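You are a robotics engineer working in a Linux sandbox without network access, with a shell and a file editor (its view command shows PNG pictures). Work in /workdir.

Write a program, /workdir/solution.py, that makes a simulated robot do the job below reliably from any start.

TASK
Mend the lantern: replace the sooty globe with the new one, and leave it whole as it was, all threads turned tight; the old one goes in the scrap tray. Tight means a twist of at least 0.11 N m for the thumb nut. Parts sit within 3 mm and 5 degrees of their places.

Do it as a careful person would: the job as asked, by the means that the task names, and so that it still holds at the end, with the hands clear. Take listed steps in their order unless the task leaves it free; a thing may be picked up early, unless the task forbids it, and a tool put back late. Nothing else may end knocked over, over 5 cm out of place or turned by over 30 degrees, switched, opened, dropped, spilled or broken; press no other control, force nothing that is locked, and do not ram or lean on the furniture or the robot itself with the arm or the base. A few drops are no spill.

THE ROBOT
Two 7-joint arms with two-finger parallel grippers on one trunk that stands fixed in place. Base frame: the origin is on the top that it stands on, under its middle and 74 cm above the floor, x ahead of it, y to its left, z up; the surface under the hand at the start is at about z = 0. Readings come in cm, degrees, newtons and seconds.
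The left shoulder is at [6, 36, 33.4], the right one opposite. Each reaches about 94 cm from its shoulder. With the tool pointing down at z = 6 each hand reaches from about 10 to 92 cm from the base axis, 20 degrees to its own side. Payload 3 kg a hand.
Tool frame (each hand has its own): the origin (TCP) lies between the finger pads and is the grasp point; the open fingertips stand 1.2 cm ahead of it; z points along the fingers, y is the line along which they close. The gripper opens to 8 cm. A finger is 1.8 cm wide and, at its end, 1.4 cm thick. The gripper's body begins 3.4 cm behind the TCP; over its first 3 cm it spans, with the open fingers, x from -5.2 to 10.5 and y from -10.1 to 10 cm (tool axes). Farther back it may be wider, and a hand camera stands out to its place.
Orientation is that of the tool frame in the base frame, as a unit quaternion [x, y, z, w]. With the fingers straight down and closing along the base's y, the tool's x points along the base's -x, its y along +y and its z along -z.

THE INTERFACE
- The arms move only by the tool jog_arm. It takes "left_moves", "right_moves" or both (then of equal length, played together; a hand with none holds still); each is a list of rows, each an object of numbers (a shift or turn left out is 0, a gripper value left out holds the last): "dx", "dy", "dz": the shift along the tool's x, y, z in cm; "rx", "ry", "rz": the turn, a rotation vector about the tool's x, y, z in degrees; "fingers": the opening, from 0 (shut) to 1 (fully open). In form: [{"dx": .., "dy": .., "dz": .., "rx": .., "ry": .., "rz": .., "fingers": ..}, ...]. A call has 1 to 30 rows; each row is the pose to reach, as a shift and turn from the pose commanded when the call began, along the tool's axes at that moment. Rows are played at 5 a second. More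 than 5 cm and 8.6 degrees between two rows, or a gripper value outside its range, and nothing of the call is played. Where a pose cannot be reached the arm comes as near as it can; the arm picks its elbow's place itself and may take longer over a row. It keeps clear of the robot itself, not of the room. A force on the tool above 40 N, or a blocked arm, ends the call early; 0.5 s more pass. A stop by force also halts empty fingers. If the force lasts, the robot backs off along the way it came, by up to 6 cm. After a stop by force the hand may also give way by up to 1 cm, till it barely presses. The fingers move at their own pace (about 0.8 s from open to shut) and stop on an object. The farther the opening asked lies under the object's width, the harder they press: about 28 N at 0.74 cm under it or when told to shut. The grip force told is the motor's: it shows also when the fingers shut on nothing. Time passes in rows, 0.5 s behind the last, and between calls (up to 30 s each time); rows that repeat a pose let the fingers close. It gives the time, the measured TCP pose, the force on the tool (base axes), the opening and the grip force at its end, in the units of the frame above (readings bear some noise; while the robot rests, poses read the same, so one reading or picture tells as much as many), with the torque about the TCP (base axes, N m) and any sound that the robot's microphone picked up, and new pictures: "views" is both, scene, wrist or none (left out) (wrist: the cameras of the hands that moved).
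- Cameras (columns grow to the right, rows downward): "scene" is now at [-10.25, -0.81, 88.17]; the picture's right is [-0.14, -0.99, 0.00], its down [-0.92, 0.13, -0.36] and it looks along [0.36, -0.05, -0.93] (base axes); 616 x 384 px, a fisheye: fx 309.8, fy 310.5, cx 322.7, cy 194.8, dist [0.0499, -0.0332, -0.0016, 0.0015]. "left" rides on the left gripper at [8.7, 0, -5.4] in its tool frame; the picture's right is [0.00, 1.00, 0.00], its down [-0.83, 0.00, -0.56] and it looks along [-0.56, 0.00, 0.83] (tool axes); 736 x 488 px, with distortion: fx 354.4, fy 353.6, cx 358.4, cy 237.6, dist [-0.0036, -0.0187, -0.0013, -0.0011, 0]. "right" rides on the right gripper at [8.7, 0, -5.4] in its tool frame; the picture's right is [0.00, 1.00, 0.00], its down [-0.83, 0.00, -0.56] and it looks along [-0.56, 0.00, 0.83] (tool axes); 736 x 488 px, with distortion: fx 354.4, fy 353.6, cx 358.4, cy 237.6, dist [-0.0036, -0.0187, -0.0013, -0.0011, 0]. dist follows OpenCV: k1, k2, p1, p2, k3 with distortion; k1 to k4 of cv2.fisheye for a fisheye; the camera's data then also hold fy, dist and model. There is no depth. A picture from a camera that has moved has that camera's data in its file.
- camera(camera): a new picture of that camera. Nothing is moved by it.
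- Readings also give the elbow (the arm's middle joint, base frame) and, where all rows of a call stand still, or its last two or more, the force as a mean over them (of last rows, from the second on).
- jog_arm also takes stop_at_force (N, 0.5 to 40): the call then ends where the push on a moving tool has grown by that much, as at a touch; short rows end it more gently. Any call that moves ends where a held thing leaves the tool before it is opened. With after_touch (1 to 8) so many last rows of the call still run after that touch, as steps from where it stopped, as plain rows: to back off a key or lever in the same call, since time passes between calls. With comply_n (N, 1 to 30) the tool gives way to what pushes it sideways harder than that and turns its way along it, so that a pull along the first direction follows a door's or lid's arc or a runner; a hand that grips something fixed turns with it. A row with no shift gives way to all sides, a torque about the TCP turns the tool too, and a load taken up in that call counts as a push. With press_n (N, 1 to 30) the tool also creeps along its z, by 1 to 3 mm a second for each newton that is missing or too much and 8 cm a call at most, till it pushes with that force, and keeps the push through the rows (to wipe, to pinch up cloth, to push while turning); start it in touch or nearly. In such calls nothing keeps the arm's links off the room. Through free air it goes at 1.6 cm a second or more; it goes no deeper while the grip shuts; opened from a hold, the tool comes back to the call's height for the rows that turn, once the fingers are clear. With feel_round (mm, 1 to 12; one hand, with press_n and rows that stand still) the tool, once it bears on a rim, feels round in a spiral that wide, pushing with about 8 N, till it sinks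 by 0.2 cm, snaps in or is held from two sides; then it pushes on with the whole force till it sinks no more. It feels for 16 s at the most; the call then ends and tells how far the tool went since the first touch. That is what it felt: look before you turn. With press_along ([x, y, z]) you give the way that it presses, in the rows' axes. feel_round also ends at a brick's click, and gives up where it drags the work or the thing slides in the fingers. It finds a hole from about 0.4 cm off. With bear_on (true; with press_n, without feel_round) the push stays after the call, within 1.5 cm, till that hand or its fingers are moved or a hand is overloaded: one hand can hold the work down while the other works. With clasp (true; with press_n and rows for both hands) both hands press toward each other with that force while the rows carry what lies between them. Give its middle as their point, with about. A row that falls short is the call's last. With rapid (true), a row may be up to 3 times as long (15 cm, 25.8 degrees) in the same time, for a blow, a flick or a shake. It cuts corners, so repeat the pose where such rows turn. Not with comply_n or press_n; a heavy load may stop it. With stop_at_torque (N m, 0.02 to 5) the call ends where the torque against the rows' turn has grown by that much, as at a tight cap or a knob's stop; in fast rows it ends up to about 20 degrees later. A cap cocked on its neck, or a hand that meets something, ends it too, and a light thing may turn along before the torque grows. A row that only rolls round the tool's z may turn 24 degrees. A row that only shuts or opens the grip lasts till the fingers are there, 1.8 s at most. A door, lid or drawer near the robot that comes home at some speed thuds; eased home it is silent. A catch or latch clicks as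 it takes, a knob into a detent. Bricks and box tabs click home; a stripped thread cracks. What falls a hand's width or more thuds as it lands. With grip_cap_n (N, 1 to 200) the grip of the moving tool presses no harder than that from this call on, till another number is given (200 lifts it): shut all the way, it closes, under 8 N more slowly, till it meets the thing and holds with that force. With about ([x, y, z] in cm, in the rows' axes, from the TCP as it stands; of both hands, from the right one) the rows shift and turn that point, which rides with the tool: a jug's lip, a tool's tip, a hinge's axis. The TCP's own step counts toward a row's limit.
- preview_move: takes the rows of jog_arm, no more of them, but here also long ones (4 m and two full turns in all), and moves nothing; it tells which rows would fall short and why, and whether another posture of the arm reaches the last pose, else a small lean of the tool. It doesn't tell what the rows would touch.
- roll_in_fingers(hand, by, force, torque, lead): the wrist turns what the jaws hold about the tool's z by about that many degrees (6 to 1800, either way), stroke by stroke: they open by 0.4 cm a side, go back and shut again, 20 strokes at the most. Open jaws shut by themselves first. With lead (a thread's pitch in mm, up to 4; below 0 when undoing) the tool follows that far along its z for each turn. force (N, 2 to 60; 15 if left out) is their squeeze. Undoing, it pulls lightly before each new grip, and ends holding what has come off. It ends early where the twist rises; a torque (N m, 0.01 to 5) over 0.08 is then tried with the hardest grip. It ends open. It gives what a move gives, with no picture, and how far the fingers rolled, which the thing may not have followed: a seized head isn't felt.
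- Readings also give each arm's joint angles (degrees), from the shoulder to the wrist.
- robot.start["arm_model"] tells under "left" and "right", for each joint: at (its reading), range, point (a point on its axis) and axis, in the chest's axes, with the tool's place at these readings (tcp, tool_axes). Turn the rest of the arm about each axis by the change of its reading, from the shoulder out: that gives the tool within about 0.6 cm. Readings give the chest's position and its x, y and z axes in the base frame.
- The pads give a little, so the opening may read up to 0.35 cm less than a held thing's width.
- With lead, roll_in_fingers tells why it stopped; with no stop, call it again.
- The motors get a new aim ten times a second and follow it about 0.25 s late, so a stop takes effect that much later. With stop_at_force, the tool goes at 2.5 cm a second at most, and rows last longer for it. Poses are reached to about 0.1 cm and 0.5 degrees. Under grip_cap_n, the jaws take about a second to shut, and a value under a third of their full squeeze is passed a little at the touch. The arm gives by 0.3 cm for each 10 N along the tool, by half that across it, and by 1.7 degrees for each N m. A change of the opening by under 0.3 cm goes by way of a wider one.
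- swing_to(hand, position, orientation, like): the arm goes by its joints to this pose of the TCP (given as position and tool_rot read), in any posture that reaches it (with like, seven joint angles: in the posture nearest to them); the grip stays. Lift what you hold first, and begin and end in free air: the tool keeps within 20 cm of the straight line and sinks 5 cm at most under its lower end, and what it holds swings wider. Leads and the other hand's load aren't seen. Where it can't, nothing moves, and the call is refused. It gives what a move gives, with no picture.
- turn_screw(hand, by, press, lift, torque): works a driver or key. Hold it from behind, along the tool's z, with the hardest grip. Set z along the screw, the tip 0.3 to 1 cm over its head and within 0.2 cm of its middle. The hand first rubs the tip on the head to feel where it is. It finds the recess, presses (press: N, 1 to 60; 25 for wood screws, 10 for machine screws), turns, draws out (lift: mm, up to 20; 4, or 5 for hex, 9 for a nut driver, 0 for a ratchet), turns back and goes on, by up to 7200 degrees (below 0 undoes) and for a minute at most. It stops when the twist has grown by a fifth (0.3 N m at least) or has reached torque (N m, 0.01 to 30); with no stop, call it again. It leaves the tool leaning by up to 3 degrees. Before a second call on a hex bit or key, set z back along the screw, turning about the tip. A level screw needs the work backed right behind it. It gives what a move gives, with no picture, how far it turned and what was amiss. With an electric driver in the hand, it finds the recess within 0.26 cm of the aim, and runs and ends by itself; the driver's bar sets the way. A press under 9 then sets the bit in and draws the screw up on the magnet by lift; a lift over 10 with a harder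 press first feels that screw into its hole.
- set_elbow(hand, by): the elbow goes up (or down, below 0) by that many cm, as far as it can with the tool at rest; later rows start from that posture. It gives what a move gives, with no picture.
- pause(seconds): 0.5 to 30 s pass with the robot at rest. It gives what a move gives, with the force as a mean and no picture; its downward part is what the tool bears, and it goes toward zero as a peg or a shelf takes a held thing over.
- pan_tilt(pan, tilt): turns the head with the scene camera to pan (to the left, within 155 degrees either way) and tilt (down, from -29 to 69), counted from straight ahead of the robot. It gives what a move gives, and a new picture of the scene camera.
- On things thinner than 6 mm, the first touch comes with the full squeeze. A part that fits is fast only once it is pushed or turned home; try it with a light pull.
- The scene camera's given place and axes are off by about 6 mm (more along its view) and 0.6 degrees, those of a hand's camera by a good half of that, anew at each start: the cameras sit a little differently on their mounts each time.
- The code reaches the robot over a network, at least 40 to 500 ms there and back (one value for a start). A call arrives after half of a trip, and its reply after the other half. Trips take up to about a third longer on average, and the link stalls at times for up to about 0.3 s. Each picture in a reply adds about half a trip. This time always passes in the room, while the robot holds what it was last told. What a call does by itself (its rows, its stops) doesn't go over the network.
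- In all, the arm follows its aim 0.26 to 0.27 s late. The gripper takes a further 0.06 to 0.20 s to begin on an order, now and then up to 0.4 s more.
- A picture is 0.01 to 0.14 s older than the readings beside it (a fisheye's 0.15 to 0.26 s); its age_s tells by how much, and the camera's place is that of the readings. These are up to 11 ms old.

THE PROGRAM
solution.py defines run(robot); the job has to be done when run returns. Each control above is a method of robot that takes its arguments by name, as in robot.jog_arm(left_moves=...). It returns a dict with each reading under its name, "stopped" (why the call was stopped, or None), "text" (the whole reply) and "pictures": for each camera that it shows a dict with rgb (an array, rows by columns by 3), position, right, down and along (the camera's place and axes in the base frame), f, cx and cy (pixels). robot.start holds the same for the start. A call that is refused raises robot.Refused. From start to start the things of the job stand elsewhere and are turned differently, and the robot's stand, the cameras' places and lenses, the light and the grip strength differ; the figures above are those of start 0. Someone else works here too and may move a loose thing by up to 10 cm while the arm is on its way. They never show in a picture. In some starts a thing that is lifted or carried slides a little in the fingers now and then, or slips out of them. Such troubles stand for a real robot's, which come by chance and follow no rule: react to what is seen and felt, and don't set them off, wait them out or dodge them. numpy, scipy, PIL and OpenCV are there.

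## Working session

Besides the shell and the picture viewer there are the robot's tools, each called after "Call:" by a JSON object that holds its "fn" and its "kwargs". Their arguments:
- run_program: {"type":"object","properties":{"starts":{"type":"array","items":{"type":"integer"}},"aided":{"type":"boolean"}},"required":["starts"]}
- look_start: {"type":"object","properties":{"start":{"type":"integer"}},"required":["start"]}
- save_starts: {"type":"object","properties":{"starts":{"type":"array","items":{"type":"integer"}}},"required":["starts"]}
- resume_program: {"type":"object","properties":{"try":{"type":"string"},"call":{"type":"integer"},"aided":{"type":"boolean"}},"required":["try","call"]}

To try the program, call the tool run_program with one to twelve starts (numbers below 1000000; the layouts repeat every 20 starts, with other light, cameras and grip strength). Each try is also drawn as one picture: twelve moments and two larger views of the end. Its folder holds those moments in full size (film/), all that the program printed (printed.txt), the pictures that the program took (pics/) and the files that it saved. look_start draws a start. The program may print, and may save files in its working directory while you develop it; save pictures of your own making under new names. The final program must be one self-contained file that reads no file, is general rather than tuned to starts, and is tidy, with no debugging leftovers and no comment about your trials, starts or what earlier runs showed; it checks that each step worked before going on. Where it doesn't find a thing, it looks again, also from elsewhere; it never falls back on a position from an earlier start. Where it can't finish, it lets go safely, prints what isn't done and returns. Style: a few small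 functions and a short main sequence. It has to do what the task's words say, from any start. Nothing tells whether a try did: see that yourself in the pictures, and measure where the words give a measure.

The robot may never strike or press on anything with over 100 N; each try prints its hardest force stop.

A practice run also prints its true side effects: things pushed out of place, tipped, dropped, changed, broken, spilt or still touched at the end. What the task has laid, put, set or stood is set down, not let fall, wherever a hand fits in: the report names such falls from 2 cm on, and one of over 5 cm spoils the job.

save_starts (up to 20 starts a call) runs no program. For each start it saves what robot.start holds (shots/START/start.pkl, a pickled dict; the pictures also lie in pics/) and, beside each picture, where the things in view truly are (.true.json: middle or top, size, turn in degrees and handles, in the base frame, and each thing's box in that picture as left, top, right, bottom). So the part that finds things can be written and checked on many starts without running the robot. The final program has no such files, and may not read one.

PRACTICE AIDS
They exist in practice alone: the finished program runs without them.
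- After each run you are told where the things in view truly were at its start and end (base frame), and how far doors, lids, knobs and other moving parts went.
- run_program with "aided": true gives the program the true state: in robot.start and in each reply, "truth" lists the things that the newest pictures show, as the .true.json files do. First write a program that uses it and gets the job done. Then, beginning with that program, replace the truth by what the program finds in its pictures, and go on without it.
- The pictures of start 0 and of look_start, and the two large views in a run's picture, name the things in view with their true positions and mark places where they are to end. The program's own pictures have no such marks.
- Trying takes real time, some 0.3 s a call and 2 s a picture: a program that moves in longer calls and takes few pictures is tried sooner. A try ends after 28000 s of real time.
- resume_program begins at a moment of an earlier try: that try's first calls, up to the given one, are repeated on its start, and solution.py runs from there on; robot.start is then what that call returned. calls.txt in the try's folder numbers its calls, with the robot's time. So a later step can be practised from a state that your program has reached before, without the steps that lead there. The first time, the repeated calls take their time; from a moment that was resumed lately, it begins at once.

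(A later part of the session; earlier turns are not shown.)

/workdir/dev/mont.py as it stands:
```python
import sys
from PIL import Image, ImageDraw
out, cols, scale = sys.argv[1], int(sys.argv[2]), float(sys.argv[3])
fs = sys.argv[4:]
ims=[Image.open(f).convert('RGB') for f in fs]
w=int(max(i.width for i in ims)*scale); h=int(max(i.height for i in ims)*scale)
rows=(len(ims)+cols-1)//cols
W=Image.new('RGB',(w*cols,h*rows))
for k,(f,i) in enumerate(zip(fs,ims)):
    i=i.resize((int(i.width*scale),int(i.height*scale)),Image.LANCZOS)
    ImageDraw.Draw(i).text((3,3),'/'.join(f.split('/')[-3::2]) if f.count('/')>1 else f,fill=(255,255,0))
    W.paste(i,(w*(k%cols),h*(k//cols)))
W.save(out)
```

View /tmp/m1.png

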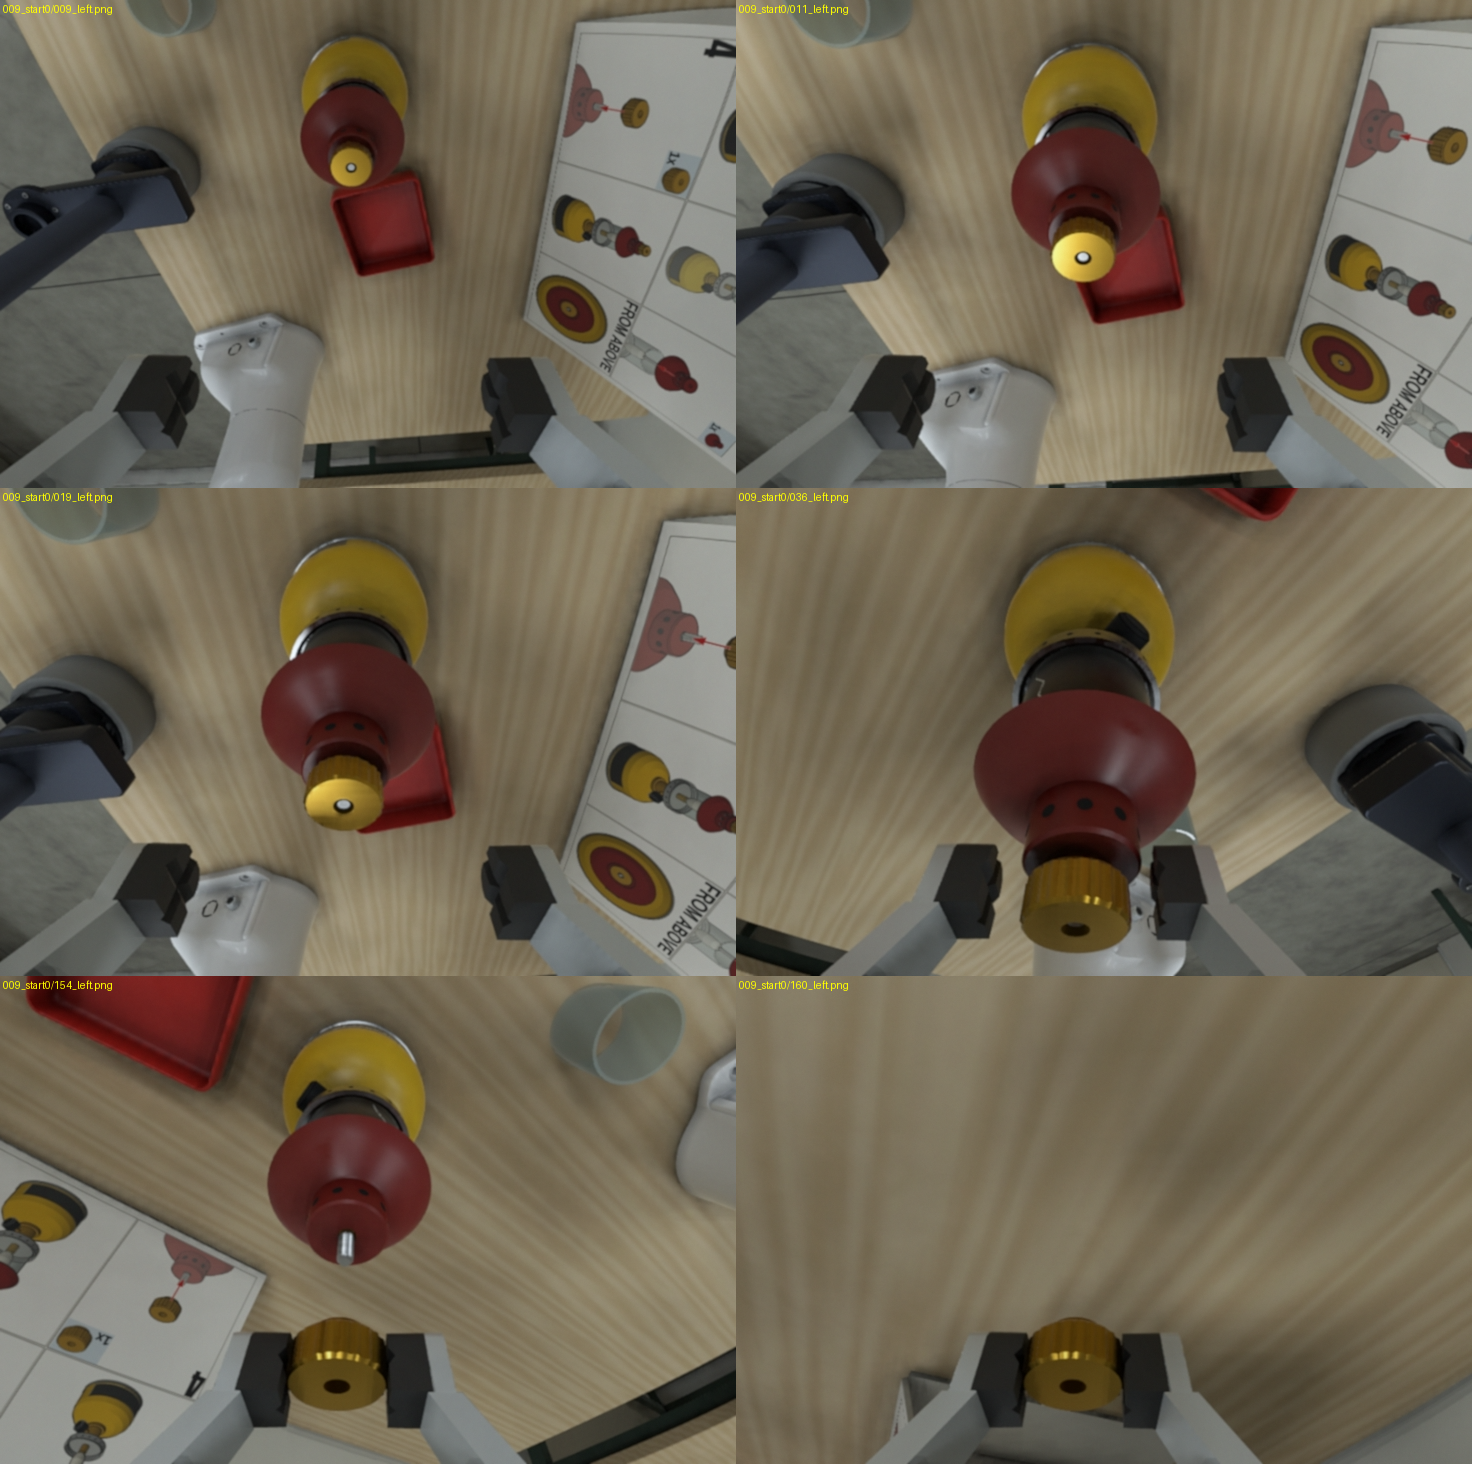

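View /tmp/m2.png

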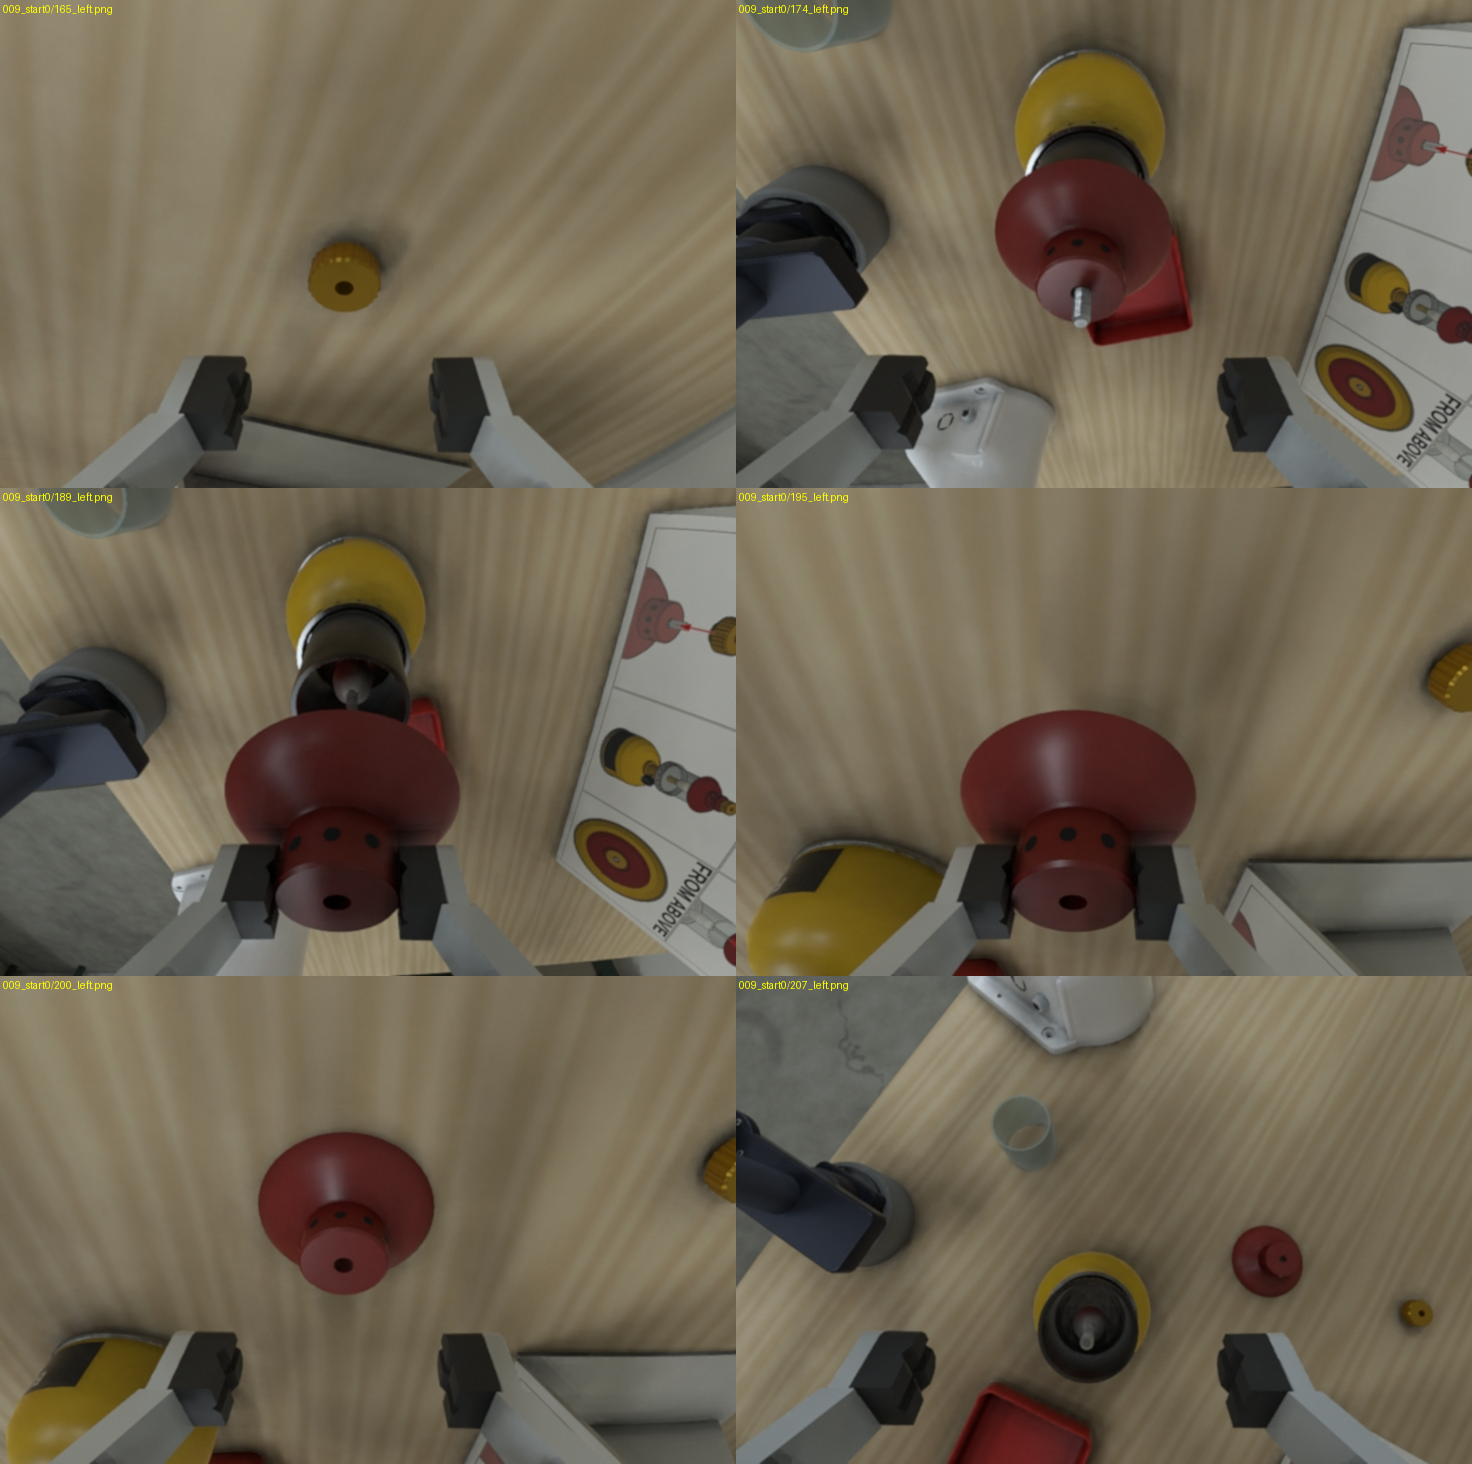

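```bash
cd /workdir; P=runs/009_start0/pics; python3 dev/mont.py /tmp/m1.png 2 1 $P/209_left.png $P/218_left.png $P/223_left.png $P/227_left.png $P/229_left.png $P/235_left.png;  python3 dev/mont.py /tmp/m2.png 2 1 $P/241_left.png $P/243_left.png $P/257_left.png $P/265_left.png $P/267_left.png $P/273_left.png; python3 dev/mont.py /tmp/m3.png 2 1 $P/277_left.png $P/305_left.png $P/307_left.png $P/313_left.png $P/316_left.png $P/339_left.png
```

```text
(no output)
```

View /tmp/m1.png

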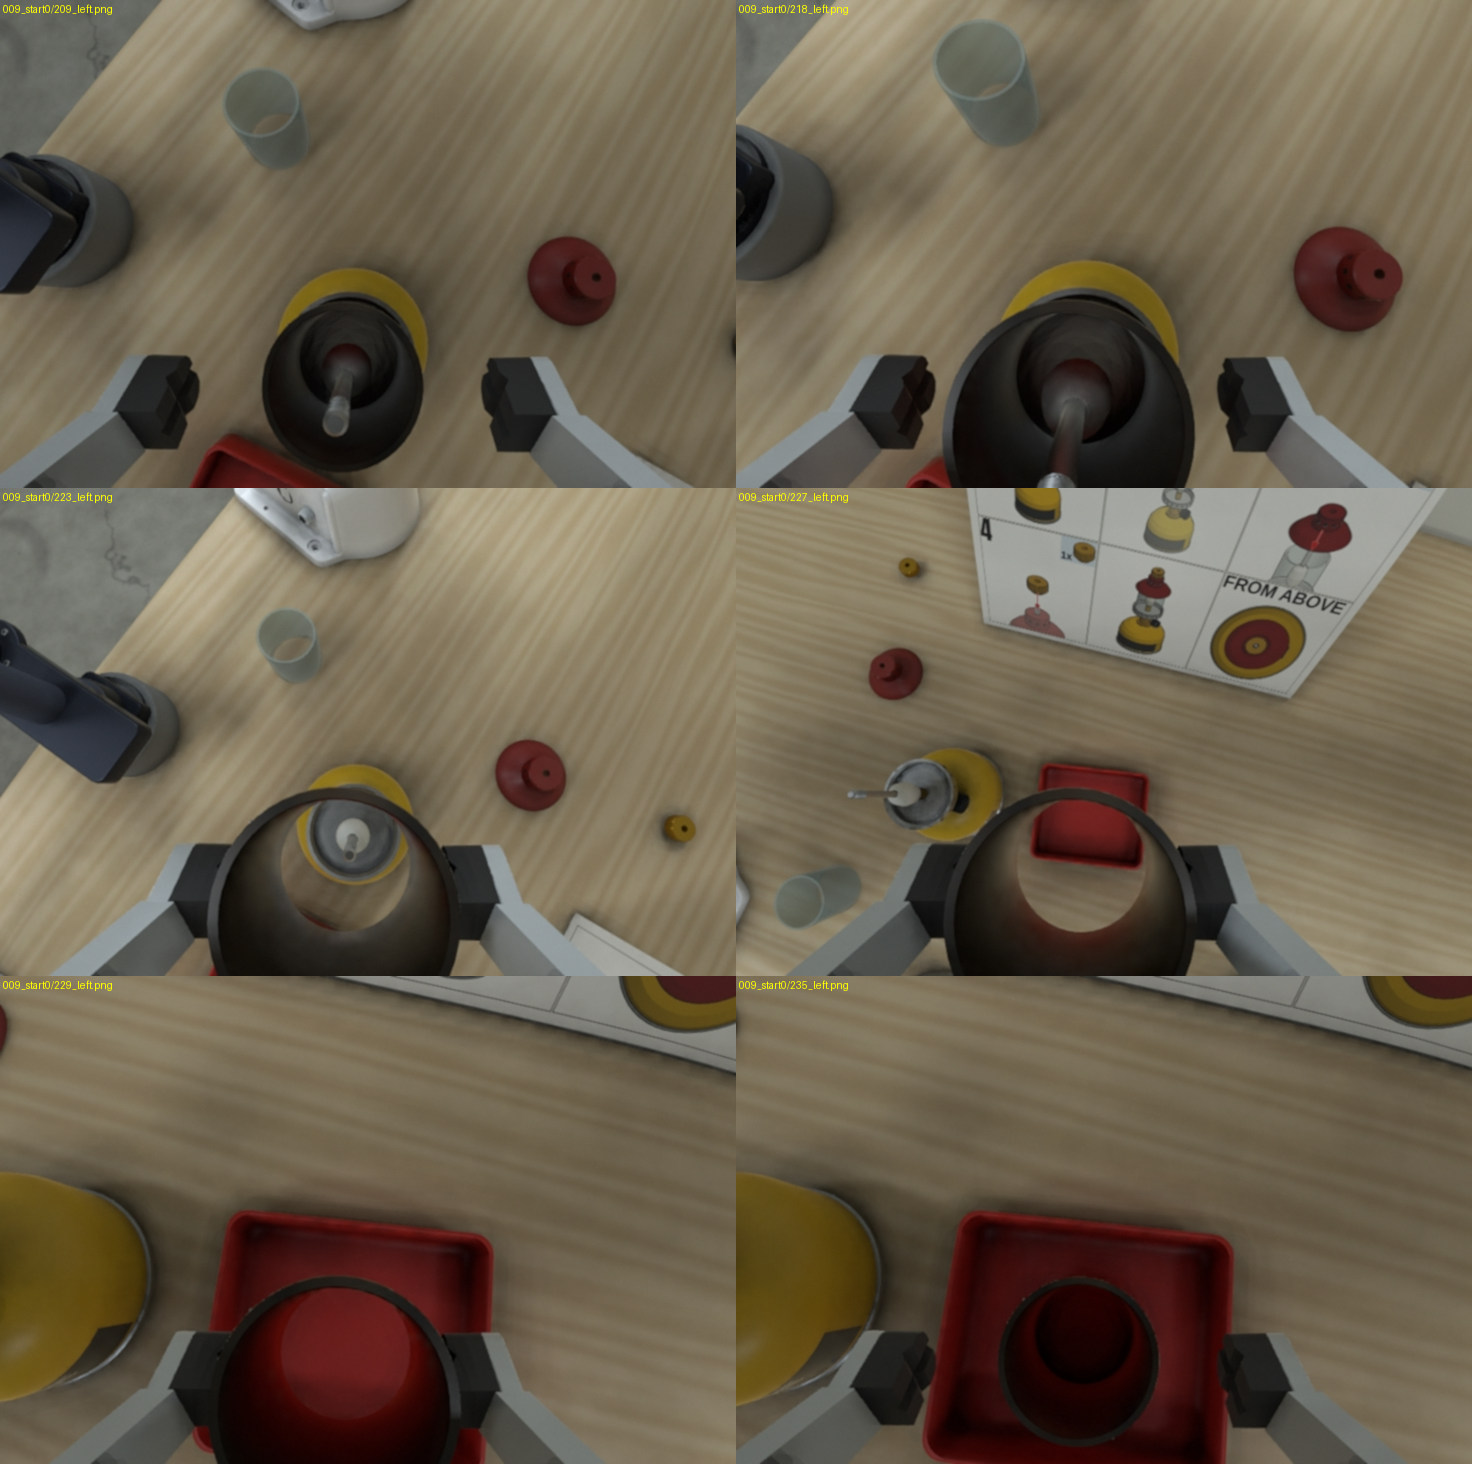

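View /tmp/m2.png

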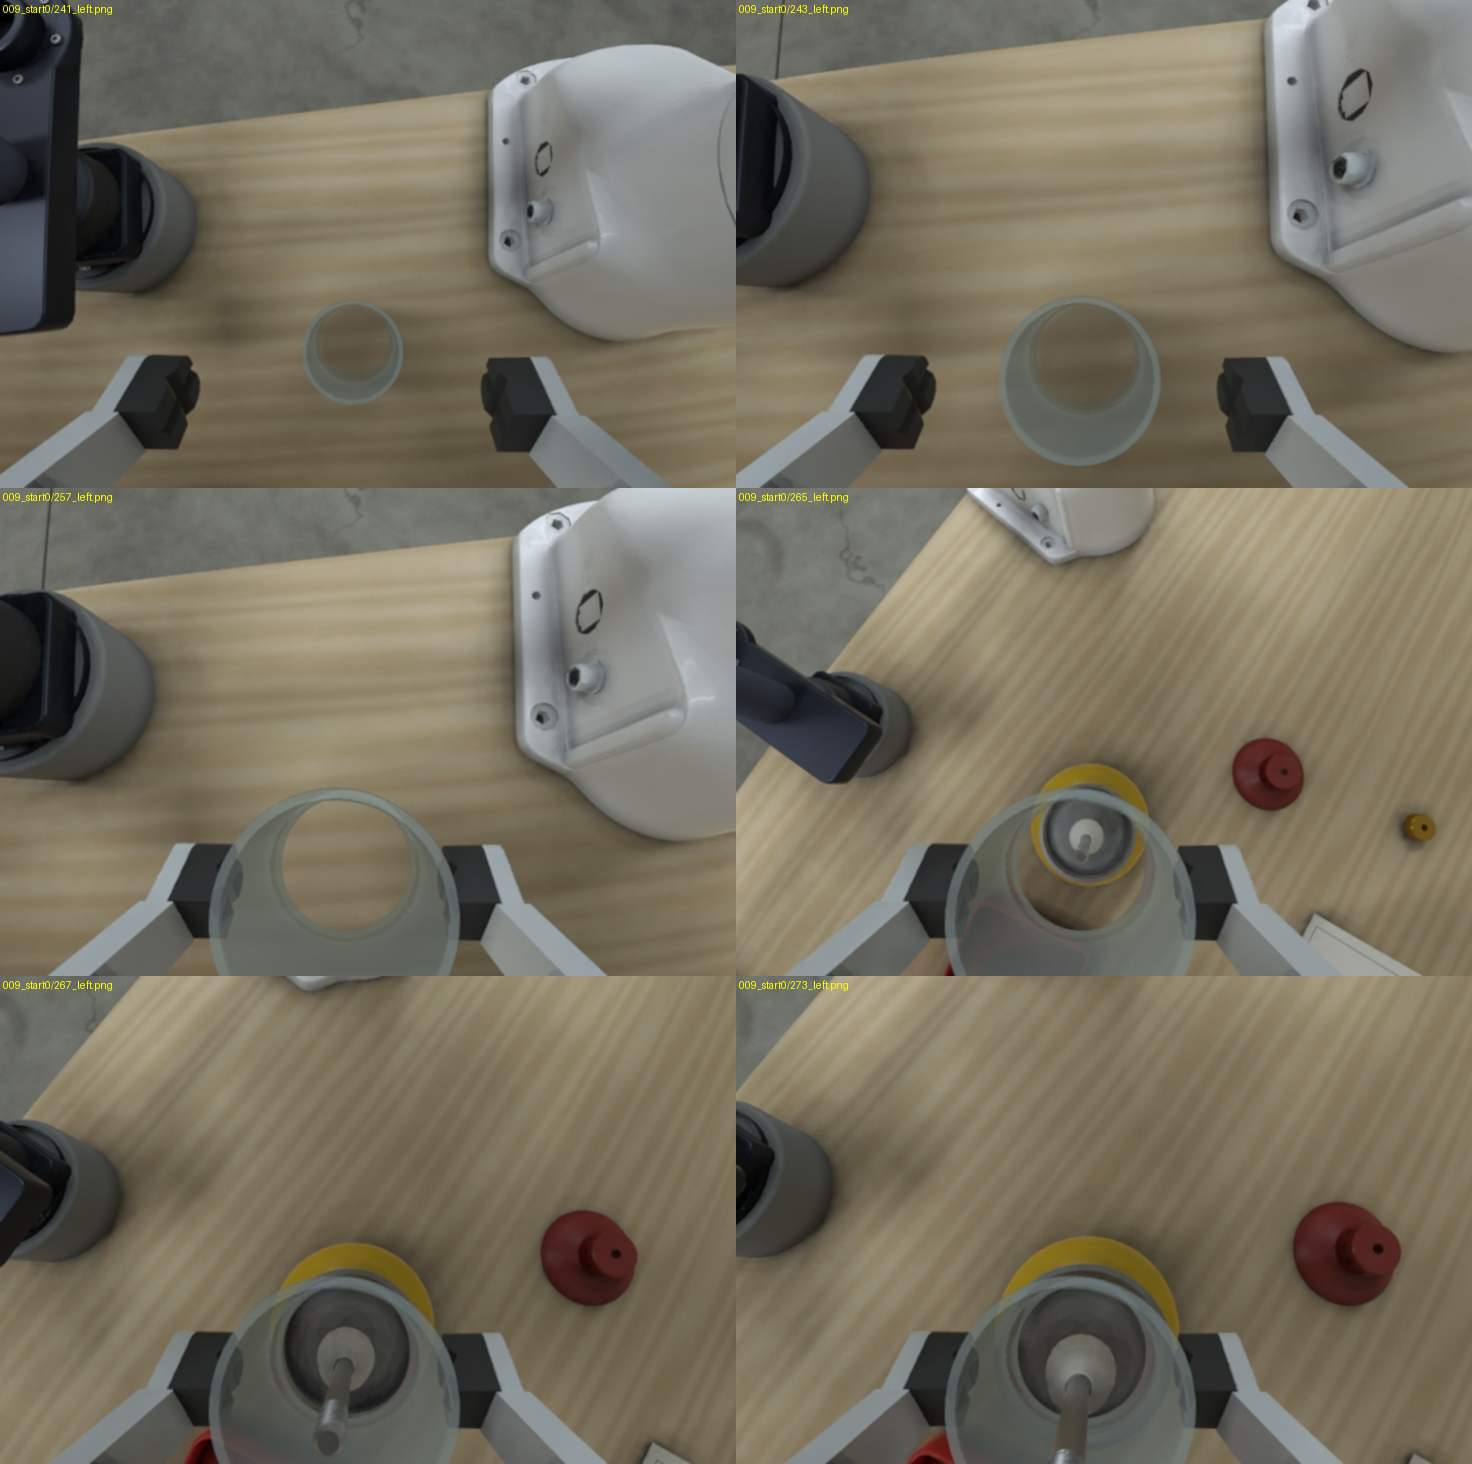

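View /tmp/m3.png

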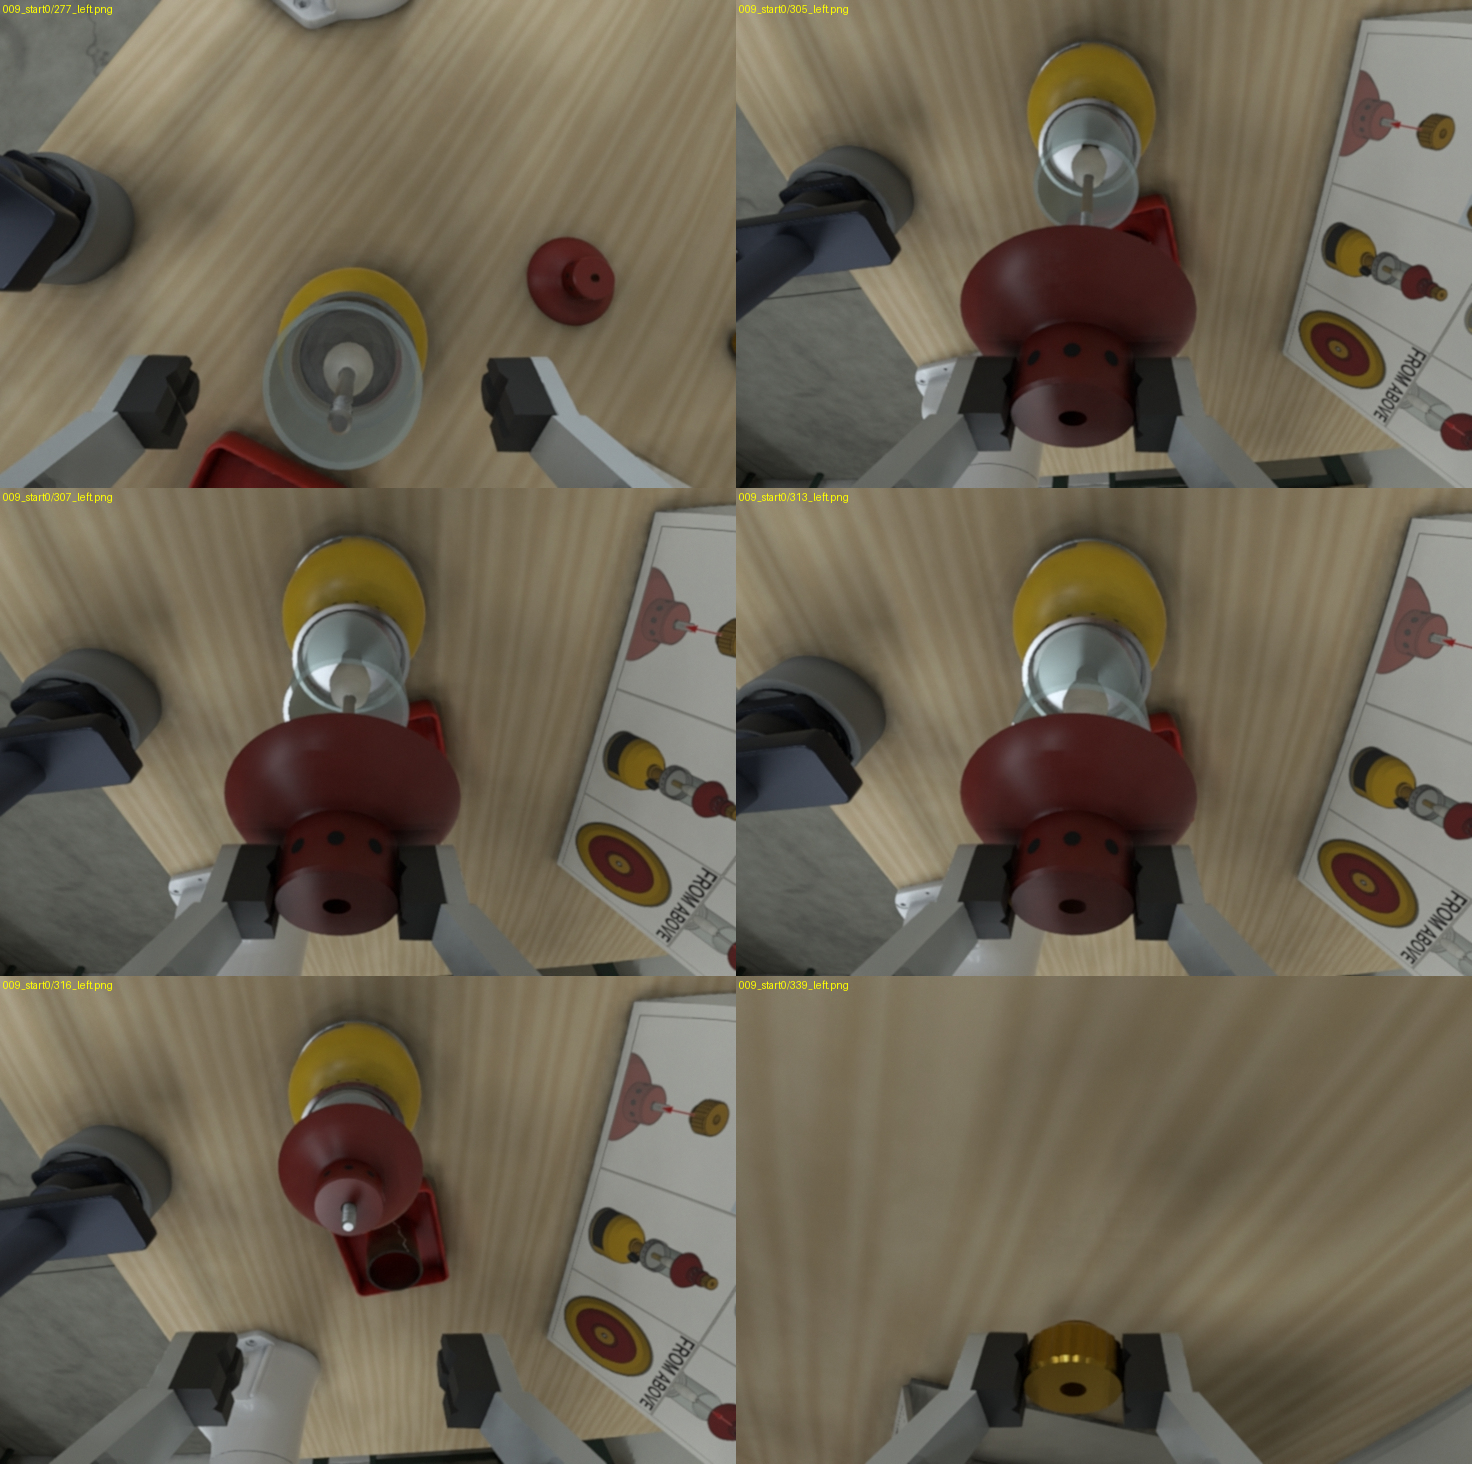

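```bash
cd /workdir; python3 dev/mont.py /tmp/m1.png 4 0.72 $(for i in $(seq 0 19); do echo shots/$i/pics/000_scene.png; done)
```

```text
(no output)
```

View /tmp/m1.png

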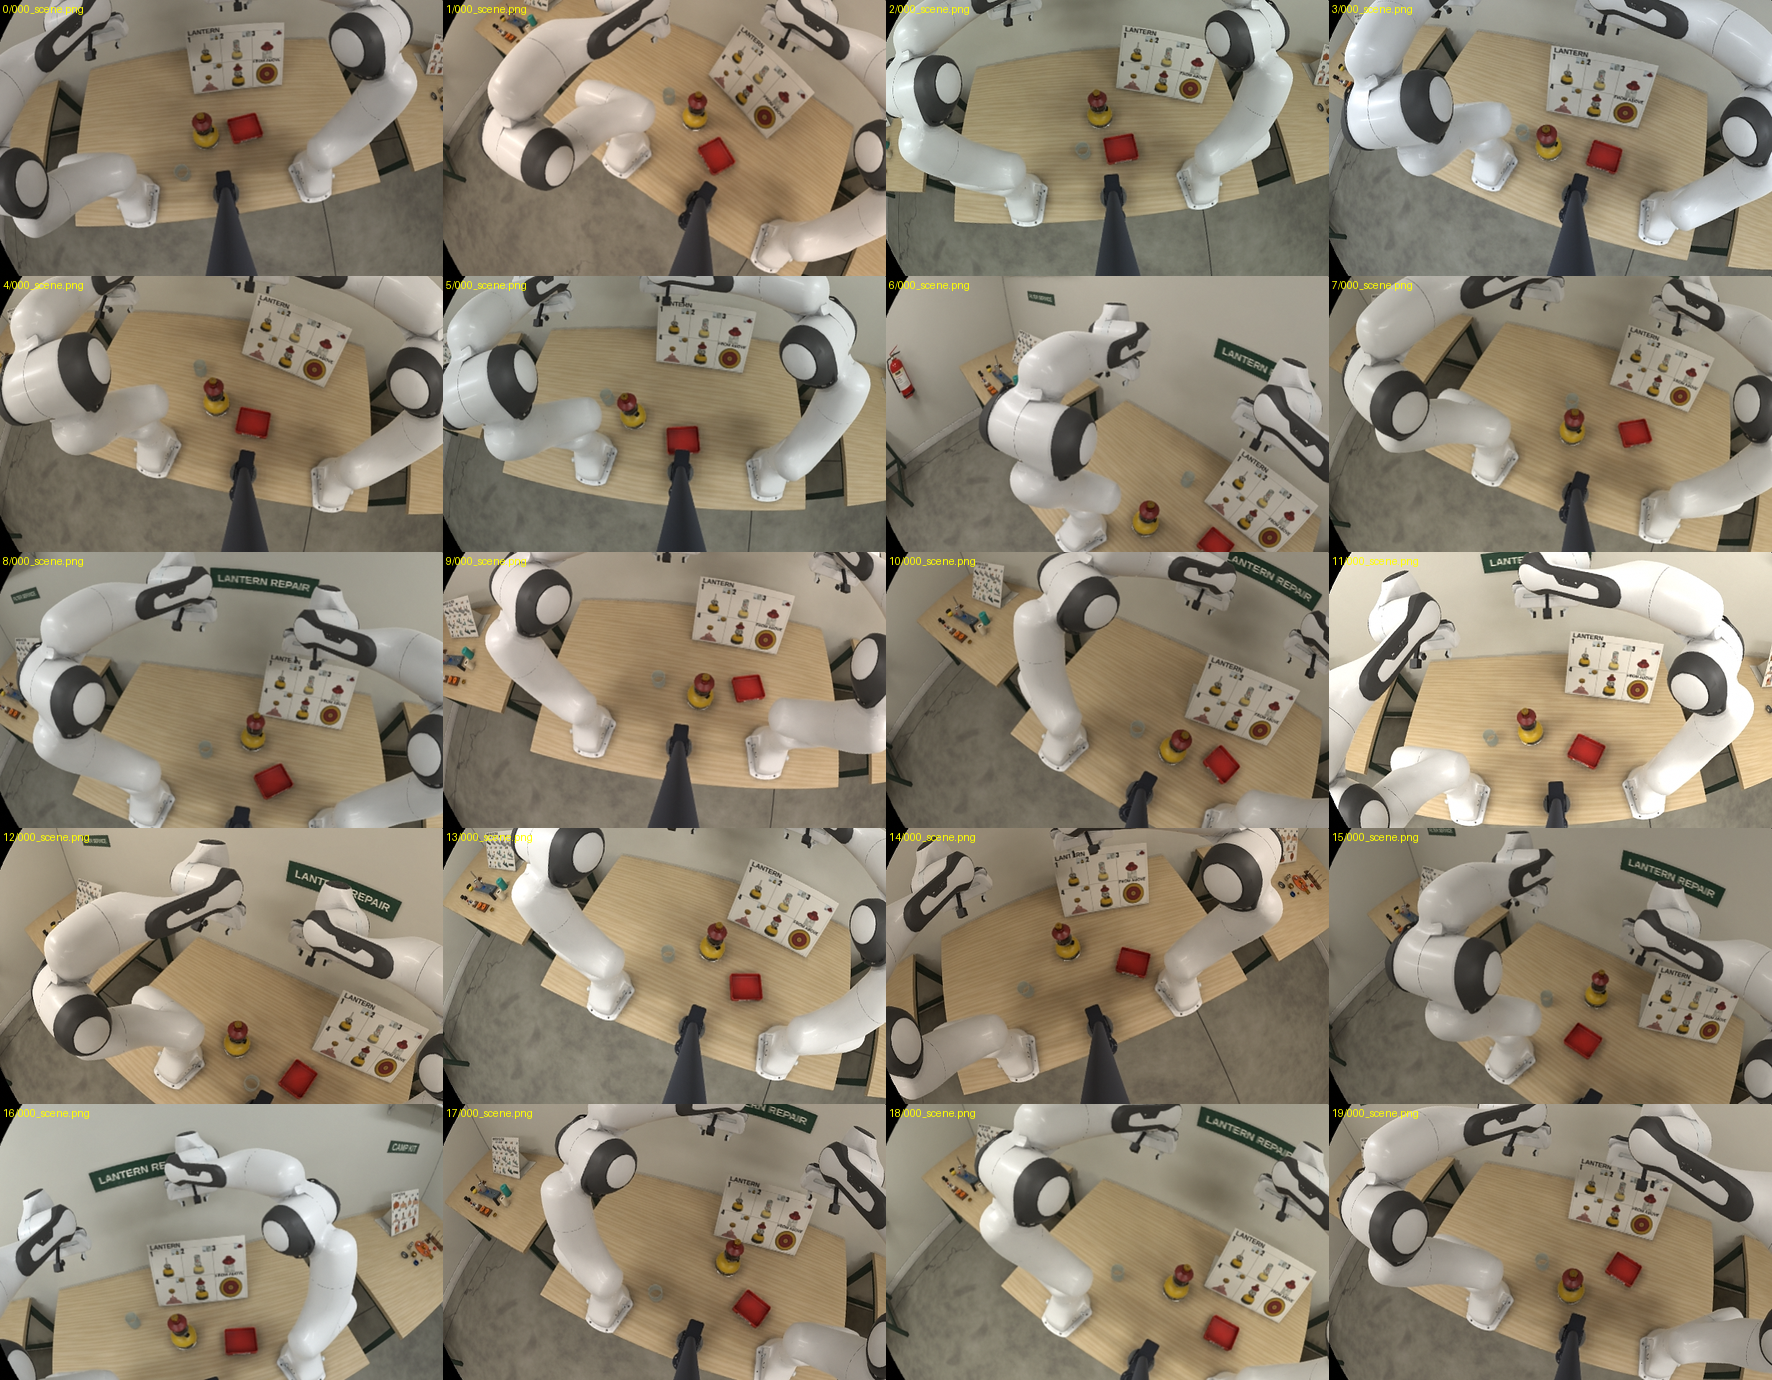

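```bash
cd /workdir; python3 - <<'E'
from PIL import Image
P='runs/009_start0/pics/'
crops=[('036',(230,30,480,480)),('154',(250,30,450,450)),('305',(215,30,475,460)),('265',(200,260,470,488)),('227',(90,240,290,380)),('243',(250,280,440,480))]
W=Image.new('RGB',(1900,1500)); 
pos=[(0,0),(510,0),(920,0),(0,910),(820,910),(1450,0)]
sc=[2,2,2,2.5,4,2.3]
for (n,b),p,s in zip(crops,pos,sc):
    im=Image.open(P+n+'_left.png').crop(b); im=im.resize((int(im.width*s),int(im.height*s)),Image.BICUBIC).point(lambda v:min(255,int(v*1.5)))
    W.paste(im,p)
W.save('/tmp/m1.png')
E
```

```text
(no output)
```

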